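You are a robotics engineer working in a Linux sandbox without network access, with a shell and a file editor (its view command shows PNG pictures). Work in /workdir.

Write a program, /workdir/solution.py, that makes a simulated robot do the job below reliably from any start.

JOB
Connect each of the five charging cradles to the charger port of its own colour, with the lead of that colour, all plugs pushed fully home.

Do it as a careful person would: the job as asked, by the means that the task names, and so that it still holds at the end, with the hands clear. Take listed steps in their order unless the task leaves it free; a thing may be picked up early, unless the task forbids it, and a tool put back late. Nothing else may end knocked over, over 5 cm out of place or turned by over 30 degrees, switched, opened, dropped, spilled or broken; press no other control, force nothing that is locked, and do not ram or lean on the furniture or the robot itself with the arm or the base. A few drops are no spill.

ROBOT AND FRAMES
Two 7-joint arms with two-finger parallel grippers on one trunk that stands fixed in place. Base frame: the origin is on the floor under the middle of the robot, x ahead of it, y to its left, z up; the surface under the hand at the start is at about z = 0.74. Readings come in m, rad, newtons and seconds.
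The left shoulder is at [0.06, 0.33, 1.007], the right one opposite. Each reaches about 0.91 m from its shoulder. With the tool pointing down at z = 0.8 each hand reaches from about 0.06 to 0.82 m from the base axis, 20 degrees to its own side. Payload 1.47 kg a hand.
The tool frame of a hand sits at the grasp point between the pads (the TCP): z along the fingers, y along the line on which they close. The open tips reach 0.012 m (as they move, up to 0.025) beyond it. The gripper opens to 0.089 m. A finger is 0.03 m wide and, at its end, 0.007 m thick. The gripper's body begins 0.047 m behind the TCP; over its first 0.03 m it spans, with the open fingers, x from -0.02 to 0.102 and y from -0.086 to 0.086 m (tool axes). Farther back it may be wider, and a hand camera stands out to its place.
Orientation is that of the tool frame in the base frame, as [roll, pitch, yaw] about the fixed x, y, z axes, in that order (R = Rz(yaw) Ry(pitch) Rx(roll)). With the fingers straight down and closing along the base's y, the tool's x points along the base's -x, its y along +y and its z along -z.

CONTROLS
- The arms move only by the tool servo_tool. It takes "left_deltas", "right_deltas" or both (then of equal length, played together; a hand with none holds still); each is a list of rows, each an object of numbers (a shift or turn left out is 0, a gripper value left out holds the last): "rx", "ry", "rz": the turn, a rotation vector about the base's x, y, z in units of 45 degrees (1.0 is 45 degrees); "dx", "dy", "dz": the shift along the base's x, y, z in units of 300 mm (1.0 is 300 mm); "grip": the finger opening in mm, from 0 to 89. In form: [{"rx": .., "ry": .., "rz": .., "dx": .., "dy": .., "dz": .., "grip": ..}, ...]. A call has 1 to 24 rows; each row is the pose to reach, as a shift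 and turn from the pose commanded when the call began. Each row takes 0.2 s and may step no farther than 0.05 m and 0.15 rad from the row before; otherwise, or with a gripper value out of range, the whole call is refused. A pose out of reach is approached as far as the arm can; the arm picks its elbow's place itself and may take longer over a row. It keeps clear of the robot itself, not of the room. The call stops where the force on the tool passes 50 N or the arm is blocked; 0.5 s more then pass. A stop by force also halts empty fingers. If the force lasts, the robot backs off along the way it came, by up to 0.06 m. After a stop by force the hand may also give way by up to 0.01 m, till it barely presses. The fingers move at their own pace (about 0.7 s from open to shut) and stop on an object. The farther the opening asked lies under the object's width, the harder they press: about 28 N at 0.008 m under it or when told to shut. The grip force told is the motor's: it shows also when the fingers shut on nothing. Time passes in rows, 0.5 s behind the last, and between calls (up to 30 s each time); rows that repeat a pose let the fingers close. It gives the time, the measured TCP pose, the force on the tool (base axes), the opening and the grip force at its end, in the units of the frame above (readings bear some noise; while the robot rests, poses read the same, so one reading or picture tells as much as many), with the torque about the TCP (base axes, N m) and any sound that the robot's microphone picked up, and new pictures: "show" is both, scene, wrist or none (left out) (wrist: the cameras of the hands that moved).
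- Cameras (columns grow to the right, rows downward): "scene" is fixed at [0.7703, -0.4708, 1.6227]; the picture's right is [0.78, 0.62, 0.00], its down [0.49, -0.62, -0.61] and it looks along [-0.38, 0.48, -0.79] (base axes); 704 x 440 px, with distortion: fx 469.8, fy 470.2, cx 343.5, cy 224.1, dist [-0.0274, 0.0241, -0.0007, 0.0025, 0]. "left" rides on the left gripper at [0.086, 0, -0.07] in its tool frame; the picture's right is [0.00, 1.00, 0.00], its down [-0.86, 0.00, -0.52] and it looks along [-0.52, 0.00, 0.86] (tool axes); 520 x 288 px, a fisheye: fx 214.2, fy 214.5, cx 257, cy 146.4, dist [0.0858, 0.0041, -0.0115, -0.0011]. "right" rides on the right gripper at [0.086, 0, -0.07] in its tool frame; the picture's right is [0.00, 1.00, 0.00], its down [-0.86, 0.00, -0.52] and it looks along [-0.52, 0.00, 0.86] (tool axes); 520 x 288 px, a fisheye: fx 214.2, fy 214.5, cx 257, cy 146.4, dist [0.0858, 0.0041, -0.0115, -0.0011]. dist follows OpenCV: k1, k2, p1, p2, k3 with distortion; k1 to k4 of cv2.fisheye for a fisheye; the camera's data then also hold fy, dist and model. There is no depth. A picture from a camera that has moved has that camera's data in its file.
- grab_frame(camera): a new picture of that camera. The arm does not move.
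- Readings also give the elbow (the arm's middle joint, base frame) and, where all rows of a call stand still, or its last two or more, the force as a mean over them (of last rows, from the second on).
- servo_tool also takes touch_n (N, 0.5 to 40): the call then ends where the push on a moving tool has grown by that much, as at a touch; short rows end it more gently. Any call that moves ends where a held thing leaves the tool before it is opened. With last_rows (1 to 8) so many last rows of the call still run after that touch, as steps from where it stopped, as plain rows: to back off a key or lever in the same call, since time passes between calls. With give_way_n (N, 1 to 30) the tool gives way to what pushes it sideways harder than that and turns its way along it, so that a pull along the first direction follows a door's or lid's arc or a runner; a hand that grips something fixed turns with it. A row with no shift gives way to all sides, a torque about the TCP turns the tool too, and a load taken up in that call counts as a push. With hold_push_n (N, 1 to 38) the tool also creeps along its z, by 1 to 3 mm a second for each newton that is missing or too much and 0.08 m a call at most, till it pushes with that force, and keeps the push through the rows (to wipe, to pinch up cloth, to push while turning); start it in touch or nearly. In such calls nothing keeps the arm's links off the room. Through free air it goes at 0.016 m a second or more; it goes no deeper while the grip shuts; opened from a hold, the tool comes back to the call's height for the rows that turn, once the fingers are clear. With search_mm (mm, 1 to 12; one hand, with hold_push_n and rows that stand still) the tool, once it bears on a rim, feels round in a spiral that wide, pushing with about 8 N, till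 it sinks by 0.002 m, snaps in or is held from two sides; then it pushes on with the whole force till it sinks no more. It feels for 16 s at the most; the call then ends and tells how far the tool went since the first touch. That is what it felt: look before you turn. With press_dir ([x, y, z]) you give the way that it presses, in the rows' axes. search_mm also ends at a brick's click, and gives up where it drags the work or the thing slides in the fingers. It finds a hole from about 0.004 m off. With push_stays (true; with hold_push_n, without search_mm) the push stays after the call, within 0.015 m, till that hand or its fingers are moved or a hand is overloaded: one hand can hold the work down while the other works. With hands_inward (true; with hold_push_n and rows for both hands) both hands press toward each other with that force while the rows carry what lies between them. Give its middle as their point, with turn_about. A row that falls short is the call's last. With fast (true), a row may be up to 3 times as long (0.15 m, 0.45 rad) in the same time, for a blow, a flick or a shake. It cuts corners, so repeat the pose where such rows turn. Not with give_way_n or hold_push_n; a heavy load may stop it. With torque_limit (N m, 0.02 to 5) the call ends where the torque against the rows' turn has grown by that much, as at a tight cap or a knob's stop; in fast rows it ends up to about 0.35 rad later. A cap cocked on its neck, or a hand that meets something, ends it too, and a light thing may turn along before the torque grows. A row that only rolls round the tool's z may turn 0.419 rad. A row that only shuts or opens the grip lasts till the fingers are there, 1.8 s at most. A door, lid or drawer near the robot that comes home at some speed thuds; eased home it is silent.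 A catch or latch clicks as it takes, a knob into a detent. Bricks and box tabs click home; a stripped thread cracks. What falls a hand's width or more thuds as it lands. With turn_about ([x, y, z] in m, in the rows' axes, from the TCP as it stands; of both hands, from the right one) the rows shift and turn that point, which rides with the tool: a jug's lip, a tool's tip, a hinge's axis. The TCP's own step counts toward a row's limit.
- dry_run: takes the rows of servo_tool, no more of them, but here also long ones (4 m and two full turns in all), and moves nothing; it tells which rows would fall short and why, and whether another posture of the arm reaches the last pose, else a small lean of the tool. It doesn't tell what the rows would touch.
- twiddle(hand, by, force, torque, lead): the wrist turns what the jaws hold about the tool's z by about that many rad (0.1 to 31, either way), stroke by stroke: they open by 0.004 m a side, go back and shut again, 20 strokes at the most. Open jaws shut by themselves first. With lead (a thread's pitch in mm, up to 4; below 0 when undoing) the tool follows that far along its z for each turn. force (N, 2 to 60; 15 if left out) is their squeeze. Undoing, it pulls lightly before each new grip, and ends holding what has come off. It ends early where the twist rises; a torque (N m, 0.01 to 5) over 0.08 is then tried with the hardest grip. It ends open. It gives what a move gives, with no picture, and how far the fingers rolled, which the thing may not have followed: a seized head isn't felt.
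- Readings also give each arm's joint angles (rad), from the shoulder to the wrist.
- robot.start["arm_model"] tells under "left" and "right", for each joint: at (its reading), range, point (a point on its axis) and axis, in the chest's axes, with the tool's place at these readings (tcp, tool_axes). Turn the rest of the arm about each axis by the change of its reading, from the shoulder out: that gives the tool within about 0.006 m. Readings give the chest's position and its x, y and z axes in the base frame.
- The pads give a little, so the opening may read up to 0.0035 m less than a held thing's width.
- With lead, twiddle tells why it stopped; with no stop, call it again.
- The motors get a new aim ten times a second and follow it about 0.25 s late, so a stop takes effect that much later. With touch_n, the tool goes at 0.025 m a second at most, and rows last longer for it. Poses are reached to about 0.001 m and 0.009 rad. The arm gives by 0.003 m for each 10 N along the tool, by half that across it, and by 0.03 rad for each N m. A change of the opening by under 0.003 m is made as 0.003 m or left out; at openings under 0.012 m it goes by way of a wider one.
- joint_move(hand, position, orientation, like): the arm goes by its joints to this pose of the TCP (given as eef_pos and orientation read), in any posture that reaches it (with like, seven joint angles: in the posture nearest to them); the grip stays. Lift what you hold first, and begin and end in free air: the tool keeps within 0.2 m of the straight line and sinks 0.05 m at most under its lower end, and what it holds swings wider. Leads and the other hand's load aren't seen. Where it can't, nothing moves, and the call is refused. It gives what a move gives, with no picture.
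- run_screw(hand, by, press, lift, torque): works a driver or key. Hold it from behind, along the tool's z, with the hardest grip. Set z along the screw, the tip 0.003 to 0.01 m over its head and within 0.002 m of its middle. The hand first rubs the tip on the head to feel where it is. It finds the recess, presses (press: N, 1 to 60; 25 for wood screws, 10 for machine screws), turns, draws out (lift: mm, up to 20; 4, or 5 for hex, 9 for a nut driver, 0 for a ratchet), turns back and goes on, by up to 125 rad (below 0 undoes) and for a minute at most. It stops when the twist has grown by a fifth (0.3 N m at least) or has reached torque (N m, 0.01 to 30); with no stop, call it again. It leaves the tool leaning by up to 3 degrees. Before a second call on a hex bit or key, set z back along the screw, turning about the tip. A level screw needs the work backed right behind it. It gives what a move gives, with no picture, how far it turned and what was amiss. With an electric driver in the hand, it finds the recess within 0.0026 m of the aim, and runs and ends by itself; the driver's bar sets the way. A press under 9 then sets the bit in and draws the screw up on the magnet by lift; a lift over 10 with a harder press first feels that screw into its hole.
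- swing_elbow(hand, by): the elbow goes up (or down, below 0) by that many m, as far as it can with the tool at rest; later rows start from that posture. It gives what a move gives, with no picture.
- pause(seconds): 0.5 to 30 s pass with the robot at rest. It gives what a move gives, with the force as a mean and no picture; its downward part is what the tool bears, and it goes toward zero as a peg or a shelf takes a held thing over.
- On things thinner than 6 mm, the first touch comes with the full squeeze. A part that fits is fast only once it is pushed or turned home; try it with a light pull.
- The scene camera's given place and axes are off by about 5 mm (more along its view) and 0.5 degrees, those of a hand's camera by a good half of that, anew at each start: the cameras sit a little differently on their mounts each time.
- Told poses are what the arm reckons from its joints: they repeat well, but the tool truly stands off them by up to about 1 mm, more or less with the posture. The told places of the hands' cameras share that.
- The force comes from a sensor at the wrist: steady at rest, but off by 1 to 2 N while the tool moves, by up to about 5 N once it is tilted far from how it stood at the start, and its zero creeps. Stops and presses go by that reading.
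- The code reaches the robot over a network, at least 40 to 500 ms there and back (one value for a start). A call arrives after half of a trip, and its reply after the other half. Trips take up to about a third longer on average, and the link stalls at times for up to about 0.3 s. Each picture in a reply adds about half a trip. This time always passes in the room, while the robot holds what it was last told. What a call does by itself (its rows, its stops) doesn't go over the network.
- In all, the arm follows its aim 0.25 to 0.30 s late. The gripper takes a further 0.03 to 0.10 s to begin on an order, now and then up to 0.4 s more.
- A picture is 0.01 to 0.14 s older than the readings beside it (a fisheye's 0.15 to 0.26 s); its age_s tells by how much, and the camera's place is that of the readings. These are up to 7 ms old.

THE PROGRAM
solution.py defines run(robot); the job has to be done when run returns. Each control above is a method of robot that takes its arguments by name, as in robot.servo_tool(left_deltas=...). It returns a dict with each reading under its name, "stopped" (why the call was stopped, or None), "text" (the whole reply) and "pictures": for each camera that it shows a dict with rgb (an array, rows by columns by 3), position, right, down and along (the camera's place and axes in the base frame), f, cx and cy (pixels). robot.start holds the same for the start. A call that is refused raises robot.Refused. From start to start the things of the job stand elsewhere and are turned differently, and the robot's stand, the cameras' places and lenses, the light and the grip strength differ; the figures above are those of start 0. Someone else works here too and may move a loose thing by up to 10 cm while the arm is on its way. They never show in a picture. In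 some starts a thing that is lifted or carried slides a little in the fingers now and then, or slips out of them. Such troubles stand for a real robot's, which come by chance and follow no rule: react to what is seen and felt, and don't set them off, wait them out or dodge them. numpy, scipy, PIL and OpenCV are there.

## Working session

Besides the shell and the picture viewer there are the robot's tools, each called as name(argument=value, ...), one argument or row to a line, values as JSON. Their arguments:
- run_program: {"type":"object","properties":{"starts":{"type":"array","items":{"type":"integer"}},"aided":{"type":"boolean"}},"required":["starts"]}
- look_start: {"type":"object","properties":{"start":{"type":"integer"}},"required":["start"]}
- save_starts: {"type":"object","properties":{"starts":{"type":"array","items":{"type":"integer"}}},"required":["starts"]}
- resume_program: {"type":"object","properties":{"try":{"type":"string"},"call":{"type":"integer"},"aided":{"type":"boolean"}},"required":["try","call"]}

Start 0 reads:
clock: 0.0
left_eef_pos: [0.4477, 0.241, 1.0105]
left_orientation: [-3.142, 0.0, -3.141]
left_force: [0.0, 0.0, 0.0]
left_ft_torque: [0.0, 0.0, 0.0]
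left_width: 0.0887
left_gripper_force: 0.0
left_joint angles: [0.661, -0.29, -0.389, 2.19, -0.115, 1.223, -2.813]
left_elbow: [0.043, 0.3689, 1.3021]
right_eef_pos: [0.4473, -0.1192, 1.0388]
right_orientation: [-3.141, 0.0, 3.142]
right_force: [0.0, 0.0, 0.0]
right_ft_torque: [0.0, 0.0, 0.0]
right_width: 0.0887
right_gripper_force: 0.1
right_joint angles: [0.726, -0.133, -0.213, 1.976, -0.03, 1.293, -2.618]
right_elbow: [0.077, -0.3301, 1.3041]
chest position: [-0.0001, -0.0004, 1.0069]
chest axes: [[1.0, 0.0, 0.0], [0.0, 1.0, 0.0], [0.0, 0.0, 1.0]]
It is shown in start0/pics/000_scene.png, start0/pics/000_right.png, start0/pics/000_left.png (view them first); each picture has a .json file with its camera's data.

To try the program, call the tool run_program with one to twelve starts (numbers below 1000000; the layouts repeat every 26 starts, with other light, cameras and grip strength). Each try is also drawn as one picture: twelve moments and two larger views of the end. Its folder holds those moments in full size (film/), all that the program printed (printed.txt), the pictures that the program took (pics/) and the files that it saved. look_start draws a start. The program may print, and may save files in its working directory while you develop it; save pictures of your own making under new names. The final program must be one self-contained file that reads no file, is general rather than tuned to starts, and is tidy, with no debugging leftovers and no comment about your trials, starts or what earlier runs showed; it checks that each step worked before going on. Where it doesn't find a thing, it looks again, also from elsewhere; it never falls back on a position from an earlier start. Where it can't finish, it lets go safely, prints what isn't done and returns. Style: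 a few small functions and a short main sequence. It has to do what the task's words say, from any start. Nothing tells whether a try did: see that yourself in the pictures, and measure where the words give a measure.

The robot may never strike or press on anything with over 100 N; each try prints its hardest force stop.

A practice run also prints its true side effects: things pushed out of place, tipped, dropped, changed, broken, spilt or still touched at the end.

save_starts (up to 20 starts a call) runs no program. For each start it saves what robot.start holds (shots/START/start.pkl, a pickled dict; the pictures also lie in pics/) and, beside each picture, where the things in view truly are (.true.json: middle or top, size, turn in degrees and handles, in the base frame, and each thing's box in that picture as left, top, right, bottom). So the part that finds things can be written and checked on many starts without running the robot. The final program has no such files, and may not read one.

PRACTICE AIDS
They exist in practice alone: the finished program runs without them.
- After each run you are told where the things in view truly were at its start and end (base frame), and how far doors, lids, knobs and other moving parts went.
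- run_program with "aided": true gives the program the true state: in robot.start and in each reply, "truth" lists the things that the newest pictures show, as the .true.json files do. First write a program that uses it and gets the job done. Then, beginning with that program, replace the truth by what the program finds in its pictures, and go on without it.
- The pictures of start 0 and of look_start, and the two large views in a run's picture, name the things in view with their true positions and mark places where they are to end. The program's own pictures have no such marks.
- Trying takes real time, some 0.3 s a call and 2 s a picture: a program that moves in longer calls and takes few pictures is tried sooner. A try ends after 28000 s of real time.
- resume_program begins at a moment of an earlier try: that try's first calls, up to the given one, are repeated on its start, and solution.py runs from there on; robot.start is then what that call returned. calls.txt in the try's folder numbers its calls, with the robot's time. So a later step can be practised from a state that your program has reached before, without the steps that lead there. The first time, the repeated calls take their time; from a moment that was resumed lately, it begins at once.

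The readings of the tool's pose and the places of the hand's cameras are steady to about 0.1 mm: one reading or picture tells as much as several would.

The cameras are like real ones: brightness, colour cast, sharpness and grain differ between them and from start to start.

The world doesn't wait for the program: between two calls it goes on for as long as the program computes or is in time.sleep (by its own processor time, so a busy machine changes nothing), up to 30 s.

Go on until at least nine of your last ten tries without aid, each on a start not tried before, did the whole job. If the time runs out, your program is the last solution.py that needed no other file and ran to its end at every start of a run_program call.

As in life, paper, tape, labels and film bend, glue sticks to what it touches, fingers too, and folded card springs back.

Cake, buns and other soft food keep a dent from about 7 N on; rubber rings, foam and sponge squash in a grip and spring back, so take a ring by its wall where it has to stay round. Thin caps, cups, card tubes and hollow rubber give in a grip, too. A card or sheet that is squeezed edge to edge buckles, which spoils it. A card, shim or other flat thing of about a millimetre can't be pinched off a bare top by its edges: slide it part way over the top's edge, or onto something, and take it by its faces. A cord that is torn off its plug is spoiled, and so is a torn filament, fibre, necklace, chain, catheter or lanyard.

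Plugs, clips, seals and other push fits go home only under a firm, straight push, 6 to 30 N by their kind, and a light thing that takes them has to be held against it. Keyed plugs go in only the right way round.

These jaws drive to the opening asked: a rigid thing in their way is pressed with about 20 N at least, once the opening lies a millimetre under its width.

```bash
cd /workdir; ls -laR . | head -50; cat start0/pics/*.json; nproc; free -g; python3 -V; pip list 2>/dev/null
```

```text
.:
total 16
drwxr-xr-x  4 agent agent 4096 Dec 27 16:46 .
drwxr-xr-x 22 root  root  4096 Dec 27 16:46 ..
drwxr-xr-x  2 agent agent 4096 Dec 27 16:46 pics
drwxr-xr-x  3 agent agent 4096 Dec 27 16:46 start0

./pics:
total 8
drwxr-xr-x 2 agent agent 4096 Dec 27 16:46 .
drwxr-xr-x 4 agent agent 4096 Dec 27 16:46 ..

./start0:
total 12
drwxr-xr-x 3 agent agent 4096 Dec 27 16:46 .
drwxr-xr-x 4 agent agent 4096 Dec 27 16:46 ..
drwxr-xr-x 2 agent agent 4096 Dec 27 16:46 pics

./start0/pics:
total 1004
drwxr-xr-x 2 agent agent   4096 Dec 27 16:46 .
drwxr-xr-x 3 agent agent   4096 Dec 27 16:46 ..
-rw-r--r-- 1 agent agent    270 Jan  1  1970 000_left.json
-rw-r--r-- 1 agent agent 257192 Jan  1  1970 000_left.png
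-rw-r--r-- 1 agent agent    271 Jan  1  1970 000_right.json
-rw-r--r-- 1 agent agent 240898 Jan  1  1970 000_right.png
-rw-r--r-- 1 agent agent    276 Jan  1  1970 000_scene.json
-rw-r--r-- 1 agent agent 506218 Jan  1  1970 000_scene.png
{"position": [0.3616, 0.2404, 1.0803], "right": [-0.0009, 1.0, 0.0002], "down": [0.856, 0.0007, 0.5168], "along": [0.5168, 0.0006, -0.856], "f": 214.2, "cx": 257.0, "cy": 146.4, "fy": 214.5, "dist": [0.0858, 0.0041, -0.0115, -0.0011], "model": "fisheye", "age_s": 0.181}{"position": [0.3614, -0.1194, 1.1082], "right": [-0.0, 1.0, 0.0009], "down": [0.8561, -0.0005, 0.5168], "along": [0.5168, 0.0008, -0.8561], "f": 214.2, "cx": 257.0, "cy": 146.4, "fy": 214.5, "dist": [0.0858, 0.0041, -0.0115, -0.0011], "model": "fisheye", "age_s": 0.192}{"position": [0.7703, -0.4708, 1.6227], "right": [0.7838, 0.621, 0.0], "down": [0.4915, -0.6204, -0.6112], "along": [-0.3795, 0.4791, -0.7915], "f": 469.8, "cx": 343.5, "cy": 224.1, "fy": 470.2, "dist": [-0.0274, 0.0241, -0.0007, 0.0025, 0], "model": "radial", "age_s": 0.045}2
               total        used        free      shared  buff/cache   available
Mem:               3           0           3           0           0           3
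Swap:              0           0           0
Python 3.13.15
```

View /workdir/start0/pics/000_scene.png

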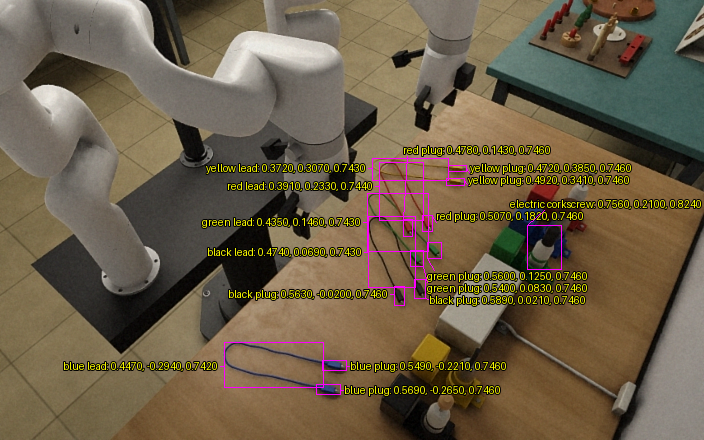

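View /workdir/start0/pics/000_right.png

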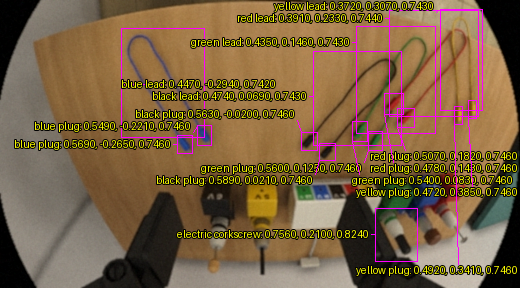

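View /workdir/start0/pics/000_left.png

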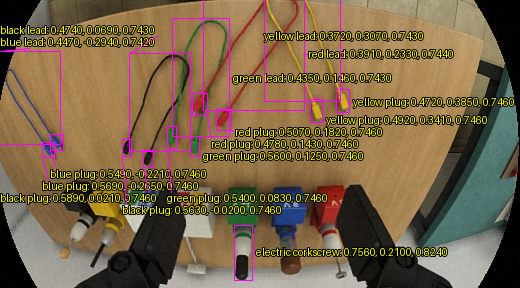

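save_starts(
  starts=[0,1,2,3,4,5,6,7,8,9,10,11,12],
)

```text
shots/0: start.pkl, pics/000_scene.true.json, pics/000_right.true.json, pics/000_left.true.json
shots/1: start.pkl, pics/000_scene.true.json, pics/000_right.true.json, pics/000_left.true.json
shots/2: start.pkl, pics/000_scene.true.json, pics/000_right.true.json, pics/000_left.true.json
shots/3: start.pkl, pics/000_scene.true.json, pics/000_right.true.json, pics/000_left.true.json
shots/4: start.pkl, pics/000_scene.true.json, pics/000_right.true.json, pics/000_left.true.json
shots/5: start.pkl, pics/000_scene.true.json, pics/000_right.true.json, pics/000_left.true.json
shots/6: start.pkl, pics/000_scene.true.json, pics/000_right.true.json, pics/000_left.true.json
shots/7: start.pkl, pics/000_scene.true.json, pics/000_right.true.json, pics/000_left.true.json
shots/8: start.pkl, pics/000_scene.true.json, pics/000_right.true.json, pics/000_left.true.json
shots/9: start.pkl, pics/000_scene.true.json, pics/000_right.true.json, pics/000_left.true.json
shots/10: start.pkl, pics/000_scene.true.json, pics/000_right.true.json, pics/000_left.true.json
shots/11: start.pkl, pics/000_scene.true.json, pics/000_right.true.json, pics/000_left.true.json
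shots/12: start.pkl, pics/000_scene.true.json, pics/000_right.true.json, pics/000_left.true.json
```

```bash
cd /workdir; ls -la shots/0 shots/0/pics; cat shots/0/pics/000_scene.true.json; echo; cat shots/0/pics/000_left.true.json; echo; python3 -c "
import pickle
s=pickle.load(open('shots/0/start.pkl','rb'))
for k,v in s.items():
    if k=='pictures':
        for c,p in v.items(): print(c,{a:(b if a!='rgb' else b.shape) for a,b in p.items()})
    else: print(k,repr(v))
import cv2,scipy,numpy; print(cv2.__version__,scipy.__version__,numpy.__version__)
"; python3 -c "import torch"; python3 -c "import sklearn"; python3 -c "import matplotlib"; which gcc g++ cc
```

```text
shots/0:
total 1804
drwxr-xr-x  3 agent agent    4096 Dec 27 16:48 .
drwxr-xr-x 15 agent agent    4096 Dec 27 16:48 ..
drwxr-xr-x  2 agent agent    4096 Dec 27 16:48 pics
-rw-r--r--  1 agent agent 1832794 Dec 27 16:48 start.pkl

shots/0/pics:
total 996
drwxr-xr-x 2 agent agent   4096 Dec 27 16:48 .
drwxr-xr-x 3 agent agent   4096 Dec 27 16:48 ..
-rw-r--r-- 1 agent agent    270 Jan  1  1970 000_left.json
-rw-r--r-- 1 agent agent 246290 Jan  1  1970 000_left.png
-rw-r--r-- 1 agent agent   2947 Jan  1  1970 000_left.true.json
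-rw-r--r-- 1 agent agent    271 Jan  1  1970 000_right.json
-rw-r--r-- 1 agent agent 224850 Jan  1  1970 000_right.png
-rw-r--r-- 1 agent agent   2953 Jan  1  1970 000_right.true.json
-rw-r--r-- 1 agent agent    276 Jan  1  1970 000_scene.json
-rw-r--r-- 1 agent agent 508749 Jan  1  1970 000_scene.png
-rw-r--r-- 1 agent agent   2960 Jan  1  1970 000_scene.true.json
{"time_s": 0.0, "things": [{"name": "red lead", "centre": [0.391, 0.233, 0.744], "corners": [[0.332, 0.299, 0.745], [0.313, 0.268, 0.742], [0.461, 0.155, 0.747], [0.49, 0.194, 0.746]], "top_z": 0.747, "box": [379, 162, 423, 220]}, {"name": "red plug", "centre": [0.507, 0.182, 0.746], "size": [0.012, 0.012, 0.046], "yaw": -125.0, "tilt": 90, "foot_top_z": [0.74, 0.752], "box": [422, 215, 432, 231]}, {"name": "red plug", "centre": [0.478, 0.143, 0.746], "size": [0.012, 0.012, 0.046], "yaw": -124.0, "tilt": 88, "foot_top_z": [0.74, 0.753], "box": [403, 219, 412, 236]}, {"name": "blue lead", "centre": [0.447, -0.294, 0.742], "corners": [[0.53, -0.23, 0.746], [0.36, -0.313, 0.742], [0.378, -0.345, 0.742], [0.55, -0.273, 0.746]], "top_z": 0.746, "box": [224, 342, 323, 387]}, {"name": "blue plug", "centre": [0.549, -0.221, 0.746], "size": [0.012, 0.012, 0.046], "yaw": -65.0, "tilt": 90, "foot_top_z": [0.74, 0.752], "box": [322, 360, 346, 370]}, {"name": "blue plug", "centre": [0.569, -0.265, 0.746], "size": [0.012, 0.012, 0.046], "yaw": -65.0, "tilt": 90, "foot_top_z": [0.74, 0.752], "box": [316, 384, 340, 394]}, {"name": "green lead", "centre": [0.435, 0.146, 0.743], "corners": [[0.363, 0.193, 0.742], [0.351, 0.162, 0.742], [0.521, 0.09, 0.746], [0.541, 0.132, 0.746]], "top_z": 0.746, "box": [367, 193, 428, 251]}, {"name": "green plug", "centre": [0.56, 0.125, 0.746], "size": [0.012, 0.012, 0.046], "yaw": -109.0, "tilt":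 90, "foot_top_z": [0.74, 0.752], "box": [427, 242, 441, 258]}, {"name": "green plug", "centre": [0.54, 0.083, 0.746], "size": [0.012, 0.012, 0.046], "yaw": -112.0, "tilt": 90, "foot_top_z": [0.74, 0.752], "box": [410, 250, 423, 266]}, {"name": "yellow lead", "centre": [0.372, 0.307, 0.743], "corners": [[0.454, 0.375, 0.746], [0.29, 0.286, 0.743], [0.302, 0.253, 0.746], [0.473, 0.332, 0.746]], "top_z": 0.746, "box": [372, 158, 448, 180]}, {"name": "yellow plug", "centre": [0.472, 0.385, 0.746], "size": [0.012, 0.012, 0.046], "yaw": -62.0, "tilt": 90, "foot_top_z": [0.74, 0.752], "box": [448, 165, 466, 171]}, {"name": "yellow plug", "centre": [0.492, 0.341, 0.746], "size": [0.012, 0.012, 0.046], "yaw": -65.0, "tilt": 90, "foot_top_z": [0.74, 0.752], "box": [446, 178, 464, 185]}, {"name": "black lead", "centre": [0.474, 0.069, 0.743], "corners": [[0.417, 0.133, 0.745], [0.397, 0.103, 0.745], [0.546, -0.009, 0.746], [0.571, 0.032, 0.746]], "top_z": 0.746, "box": [368, 216, 415, 287]}, {"name": "black plug", "centre": [0.589, 0.021, 0.746], "size": [0.012, 0.012, 0.046], "yaw": -122.0, "tilt": 90, "foot_top_z": [0.74, 0.752], "box": [414, 279, 425, 298]}, {"name": "black plug", "centre": [0.563, -0.02, 0.746], "size": [0.012, 0.012, 0.046], "yaw": -123.0, "tilt": 90, "foot_top_z": [0.74, 0.752], "box": [394, 286, 404, 305]}, {"name": "electric corkscrew", "centre": [0.756, 0.21, 0.824], "size": [0.034, 0.034, 0.145], "yaw": -90.0, "tilt": 0, "foot_top_z": [0.752, 0.897], "box": [527, 225, 561, 269]}]}
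{"time_s": 0.0, "things": [{"name": "red lead", "centre": [0.391, 0.233, 0.744], "corners": [[0.332, 0.299, 0.745], [0.313, 0.268, 0.742], [0.461, 0.155, 0.747], [0.49, 0.194, 0.746]], "top_z": 0.747, "box": [203, -6, 304, 110]}, {"name": "red plug", "centre": [0.507, 0.182, 0.746], "size": [0.012, 0.012, 0.046], "yaw": -125.0, "tilt": 90, "foot_top_z": [0.74, 0.752], "box": [216, 109, 231, 130]}, {"name": "red plug", "centre": [0.478, 0.143, 0.746], "size": [0.012, 0.012, 0.046], "yaw": -124.0, "tilt": 88, "foot_top_z": [0.74, 0.753], "box": [192, 93, 207, 115]}, {"name": "blue lead", "centre": [0.447, -0.294, 0.742], "corners": [[0.53, -0.23, 0.746], [0.36, -0.313, 0.742], [0.378, -0.345, 0.742], [0.55, -0.273, 0.746]], "top_z": 0.746, "box": [-2, 51, 60, 144]}, {"name": "blue plug", "centre": [0.549, -0.221, 0.746], "size": [0.012, 0.012, 0.046], "yaw": -65.0, "tilt": 90, "foot_top_z": [0.74, 0.752], "box": [50, 134, 63, 150]}, {"name": "blue plug", "centre": [0.569, -0.265, 0.746], "size": [0.012, 0.012, 0.046], "yaw": -65.0, "tilt": 90, "foot_top_z": [0.74, 0.752], "box": [42, 142, 54, 157]}, {"name": "green lead", "centre": [0.435, 0.146, 0.743], "corners": [[0.363, 0.193, 0.742], [0.351, 0.162, 0.742], [0.521, 0.09, 0.746], [0.541, 0.132, 0.746]], "top_z": 0.746, "box": [172, 18, 229, 136]}, {"name": "green plug", "centre": [0.56, 0.125, 0.746], "size": [0.012, 0.012, 0.046], "yaw": -109.0, "tilt": 90, "foot_top_z": [0.74, 0.752], "box": [190, 136, 199, 156]}, {"name": "green plug", "centre": [0.54, 0.083, 0.746], "size": [0.012, 0.012, 0.046], "yaw": -112.0, "tilt": 90, "foot_top_z": [0.74, 0.752], "box": [167, 126, 176, 148]}, {"name": "yellow lead", "centre": [0.372, 0.307, 0.743], "corners": [[0.454, 0.375, 0.746], [0.29, 0.286, 0.743], [0.302, 0.253, 0.746],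 [0.473, 0.332, 0.746]], "top_z": 0.746, "box": [264, -24, 340, 101]}, {"name": "yellow plug", "centre": [0.472, 0.385, 0.746], "size": [0.012, 0.012, 0.046], "yaw": -62.0, "tilt": 90, "foot_top_z": [0.74, 0.752], "box": [336, 89, 349, 112]}, {"name": "yellow plug", "centre": [0.492, 0.341, 0.746], "size": [0.012, 0.012, 0.046], "yaw": -65.0, "tilt": 90, "foot_top_z": [0.74, 0.752], "box": [310, 99, 322, 122]}, {"name": "black lead", "centre": [0.474, 0.069, 0.743], "corners": [[0.417, 0.133, 0.745], [0.397, 0.103, 0.745], [0.546, -0.009, 0.746], [0.571, 0.032, 0.746]], "top_z": 0.746, "box": [129, 53, 190, 151]}, {"name": "black plug", "centre": [0.589, 0.021, 0.746], "size": [0.012, 0.012, 0.046], "yaw": -122.0, "tilt": 90, "foot_top_z": [0.74, 0.752], "box": [143, 150, 153, 167]}, {"name": "black plug", "centre": [0.563, -0.02, 0.746], "size": [0.012, 0.012, 0.046], "yaw": -123.0, "tilt": 90, "foot_top_z": [0.74, 0.752], "box": [122, 139, 131, 156]}, {"name": "electric corkscrew", "centre": [0.756, 0.21, 0.824], "size": [0.034, 0.034, 0.145], "yaw": -90.0, "tilt": 0, "foot_top_z": [0.752, 0.897], "box": [234, 225, 252, 280]}]}
stopped None
text 'clock: 0.0\nleft_eef_pos: [0.4477, 0.241, 1.0105]\nleft_orientation: [-3.142, 0.0, -3.141]\nleft_force: [0.0, 0.0, 0.0]\nleft_ft_torque: [0.0, 0.0, 0.0]\nleft_width: 0.0887\nleft_gripper_force: 0.0\nleft_joint angles: [0.661, -0.29, -0.389, 2.19, -0.115, 1.223, -2.813]\nleft_elbow: [0.043, 0.3689, 1.3021]\nright_eef_pos: [0.4473, -0.1192, 1.0388]\nright_orientation: [-3.141, 0.0, 3.142]\nright_force: [0.0, 0.0, 0.0]\nright_ft_torque: [0.0, 0.0, 0.0]\nright_width: 0.0887\nright_gripper_force: 0.1\nright_joint angles: [0.726, -0.133, -0.213, 1.976, -0.03, 1.293, -2.618]\nright_elbow: [0.077, -0.3301, 1.3041]\nchest position: [-0.0001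, -0.0004, 1.0069]\nchest axes: [[1.0, 0.0, 0.0], [0.0, 1.0, 0.0], [0.0, 0.0, 1.0]]'
clock 0.0
left_eef_pos [0.4477, 0.241, 1.0105]
left_orientation [-3.142, 0.0, -3.141]
left_force [0.0, 0.0, 0.0]
left_ft_torque [0.0, 0.0, 0.0]
left_width 0.0887
left_gripper_force 0.0
left_joint angles [0.661, -0.29, -0.389, 2.19, -0.115, 1.223, -2.813]
left_elbow [0.043, 0.3689, 1.3021]
right_eef_pos [0.4473, -0.1192, 1.0388]
right_orientation [-3.141, 0.0, 3.142]
right_force [0.0, 0.0, 0.0]
right_ft_torque [0.0, 0.0, 0.0]
right_width 0.0887
right_gripper_force 0.1
right_joint angles [0.726, -0.133, -0.213, 1.976, -0.03, 1.293, -2.618]
right_elbow [0.077, -0.3301, 1.3041]
chest position [-0.0001, -0.0004, 1.0069]
chest axes [[1.0, 0.0, 0.0], [0.0, 1.0, 0.0], [0.0, 0.0, 1.0]]
scene {'position': array([ 0.7703, -0.4708,  1.6227]), 'right': array([0.7838, 0.621 , 0.    ]), 'down': array([ 0.4915, -0.6204, -0.6112]), 'along': array([-0.3795,  0.4791, -0.7915]), 'f': 469.8, 'cx': 343.5, 'cy': 224.1, 'fy': 470.2, 'dist': array([-0.0274,  0.0241, -0.0007,  0.0025,  0.    ]), 'model': 'radial', 'age_s': 0.045, 'rgb': (440, 704, 3)}
right {'position': array([ 0.3614, -0.1194,  1.1082]), 'right': array([-0.e+00,  1.e+00,  9.e-04]), 'down': array([ 8.561e-01, -5.000e-04,  5.168e-01]), 'along': array([ 5.168e-01,  8.000e-04, -8.561e-01]), 'f': 214.2, 'cx': 257.0, 'cy': 146.4, 'fy': 214.5, 'dist': array([ 0.0858,  0.0041, -0.0115, -0.0011]), 'model': 'fisheye', 'age_s': 0.192, 'rgb': (288, 520, 3)}
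left {'position': array([0.3616, 0.2404, 1.0803]), 'right': array([-9.e-04,  1.e+00,  2.e-04]), 'down': array([8.560e-01, 7.000e-04, 5.168e-01]), 'along': array([ 5.168e-01,  6.000e-04, -8.560e-01]), 'f': 214.2, 'cx': 257.0, 'cy': 146.4, 'fy': 214.5, 'dist': array([ 0.0858,  0.0041, -0.0115, -0.0011]), 'model': 'fisheye', 'age_s': 0.181, 'rgb': (288, 520, 3)}
arm_model {'left': {'at': [0.66165, -0.29025, -0.38921, 2.19004, -0.11572, 1.22295, -2.81417], 'range': [[-3.05433, 3.05433], [-2.02458, 2.05949], [-3.05433, 3.05433], [-0.05236, 3.15905], [-3.05433, 3.05433], [-1.65806, 3.10669], [-3.05433, 3.05433]], 'point': [[0.06, 0.33, 0.0], [0.06, 0.33, 0.0], [-0.0061, 0.3815, 0.2808], [0.0428, 0.3686, 0.2946], [0.3755, 0.2653, 0.2504], [0.3755, 0.2653, 0.2504], [0.4475, 0.2409, 0.1534]], 'axis': [[0.0, 0.0, -1.0], [0.6144, 0.789, 0.0], [0.2258, -0.1758, -0.9582], [0.2816, 0.9534, -0.1086], [-0.8905, 0.3018, 0.3406], [0.321, 0.9471, 0.0], [-0.0003, 0.0001, 1.0]], 'slides': [False, False, False, False, False, False, False], 'tcp': [0.4476, 0.2409, 0.0036], 'tool_axes': [[-1.0, -0.0007, -0.0003], [-0.0007, 1.0, -0.0001], [0.0003, -0.0001, -1.0]]}, 'right': {'at': [0.72641, -0.1323, -0.21345, 1.97624, -0.02897, 1.29416, -2.61869], 'range': [[-3.05433, 3.05433], [-2.02458, 2.05949], [-3.05433, 3.05433], [-0.05236, 3.15905], [-3.05433, 3.05433], [-1.65806, 3.10669], [-3.05433, 3.05433]], 'point': [[0.06, -0.33, 0.0], [0.06, -0.33, 0.0], [0.0311, -0.3557, 0.2904], [0.0765, -0.3302, 0.2972], [0.3815, -0.1571, 0.2784], [0.3815, -0.1571, 0.2784], [0.4474, -0.1192, 0.1814]], 'axis': [[0.0, 0.0, 1.0], [-0.6642, 0.7476, 0.0], [-0.0986, -0.0876, 0.9913], [-0.4921, 0.8701, 0.0279], [0.8337, 0.4802, -0.2726], [-0.4991, 0.8665, 0.0], [0.0005, 0.0003, -1.0]], 'slides': [False, False, False, False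, False, False, False], 'tcp': [0.4475, -0.1191, 0.0316], 'tool_axes': [[-1.0, 0.0002, -0.0005], [0.0002, 1.0, 0.0003], [0.0005, 0.0003, -1.0]]}}
4.12.0 1.16.1 2.3.5Traceback (most recent call last):
  File "<string>", line 1, in <module>
    import torch
ModuleNotFoundError: No module named 'torch'
Traceback (most recent call last):
  File "<string>", line 1, in <module>
    import sklearn
ModuleNotFoundError: No module named 'sklearn'
Traceback (most recent call last):
  File "<string>", line 1, in <module>
    import matplotlib
ModuleNotFoundError: No module named 'matplotlib'
which: no gcc in (/usr/local/sbin:/usr/local/bin:/usr/sbin:/usr/bin:/sbin:/bin)
which: no g++ in (/usr/local/sbin:/usr/local/bin:/usr/sbin:/usr/bin:/sbin:/bin)
which: no cc in (/usr/local/sbin:/usr/local/bin:/usr/sbin:/usr/bin:/sbin:/bin)
```

save_starts(
  starts=[13,14,15,16,17,18,19,20,21,22,23,24,25],
)

```text
shots/13: start.pkl, pics/000_scene.true.json, pics/000_right.true.json, pics/000_left.true.json
shots/14: start.pkl, pics/000_scene.true.json, pics/000_right.true.json, pics/000_left.true.json
shots/15: start.pkl, pics/000_scene.true.json, pics/000_right.true.json, pics/000_left.true.json
shots/16: start.pkl, pics/000_scene.true.json, pics/000_right.true.json, pics/000_left.true.json
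shots/17: start.pkl, pics/000_scene.true.json, pics/000_right.true.json, pics/000_left.true.json
shots/18: start.pkl, pics/000_scene.true.json, pics/000_right.true.json, pics/000_left.true.json
shots/19: start.pkl, pics/000_scene.true.json, pics/000_right.true.json, pics/000_left.true.json
shots/20: start.pkl, pics/000_scene.true.json, pics/000_right.true.json, pics/000_left.true.json
shots/21: start.pkl, pics/000_scene.true.json, pics/000_right.true.json, pics/000_left.true.json
shots/22: start.pkl, pics/000_scene.true.json, pics/000_right.true.json, pics/000_left.true.json
shots/23: start.pkl, pics/000_scene.true.json, pics/000_right.true.json, pics/000_left.true.json
shots/24: start.pkl, pics/000_scene.true.json, pics/000_right.true.json, pics/000_left.true.json
shots/25: start.pkl, pics/000_scene.true.json, pics/000_right.true.json, pics/000_left.true.json
```

```bash
cd /workdir; mkdir -p v tools; cat > tools/mont.py <<'E'
import sys,cv2,numpy as np
def mont(files,out,cols=2,scale=1.0):
    ims=[cv2.imread(f) if isinstance(f,str) else f for f in files]
    ims=[cv2.resize(i,None,fx=scale,fy=scale,interpolation=cv2.INTER_CUBIC) for i in ims]
    h=max(i.shape[0] for i in ims); w=max(i.shape[1] for i in ims)
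    rows=(len(ims)+cols-1)//cols
    M=np.zeros((rows*h,cols*w,3),np.uint8)
    for k,i in enumerate(ims):
        M[k//cols*h:k//cols*h+i.shape[0],k%cols*w:k%cols*w+i.shape[1]]=i
    cv2.imwrite(out,M)
if __name__=='__main__':
    mont(sys.argv[4:],sys.argv[1],int(sys.argv[2]),float(sys.argv[3]))
E
python3 tools/mont.py v/a.png 1 2.5 shots/0/pics/000_scene.png
python3 tools/mont.py v/b.png 1 2.5 shots/0/pics/000_left.png shots/0/pics/000_right.png
python3 tools/mont.py v/c.png 3 0.9 shots/{1,2,3,4,5,6,7,8,9,10,11,12}/pics/000_scene.png
```

```text
(no output)
```

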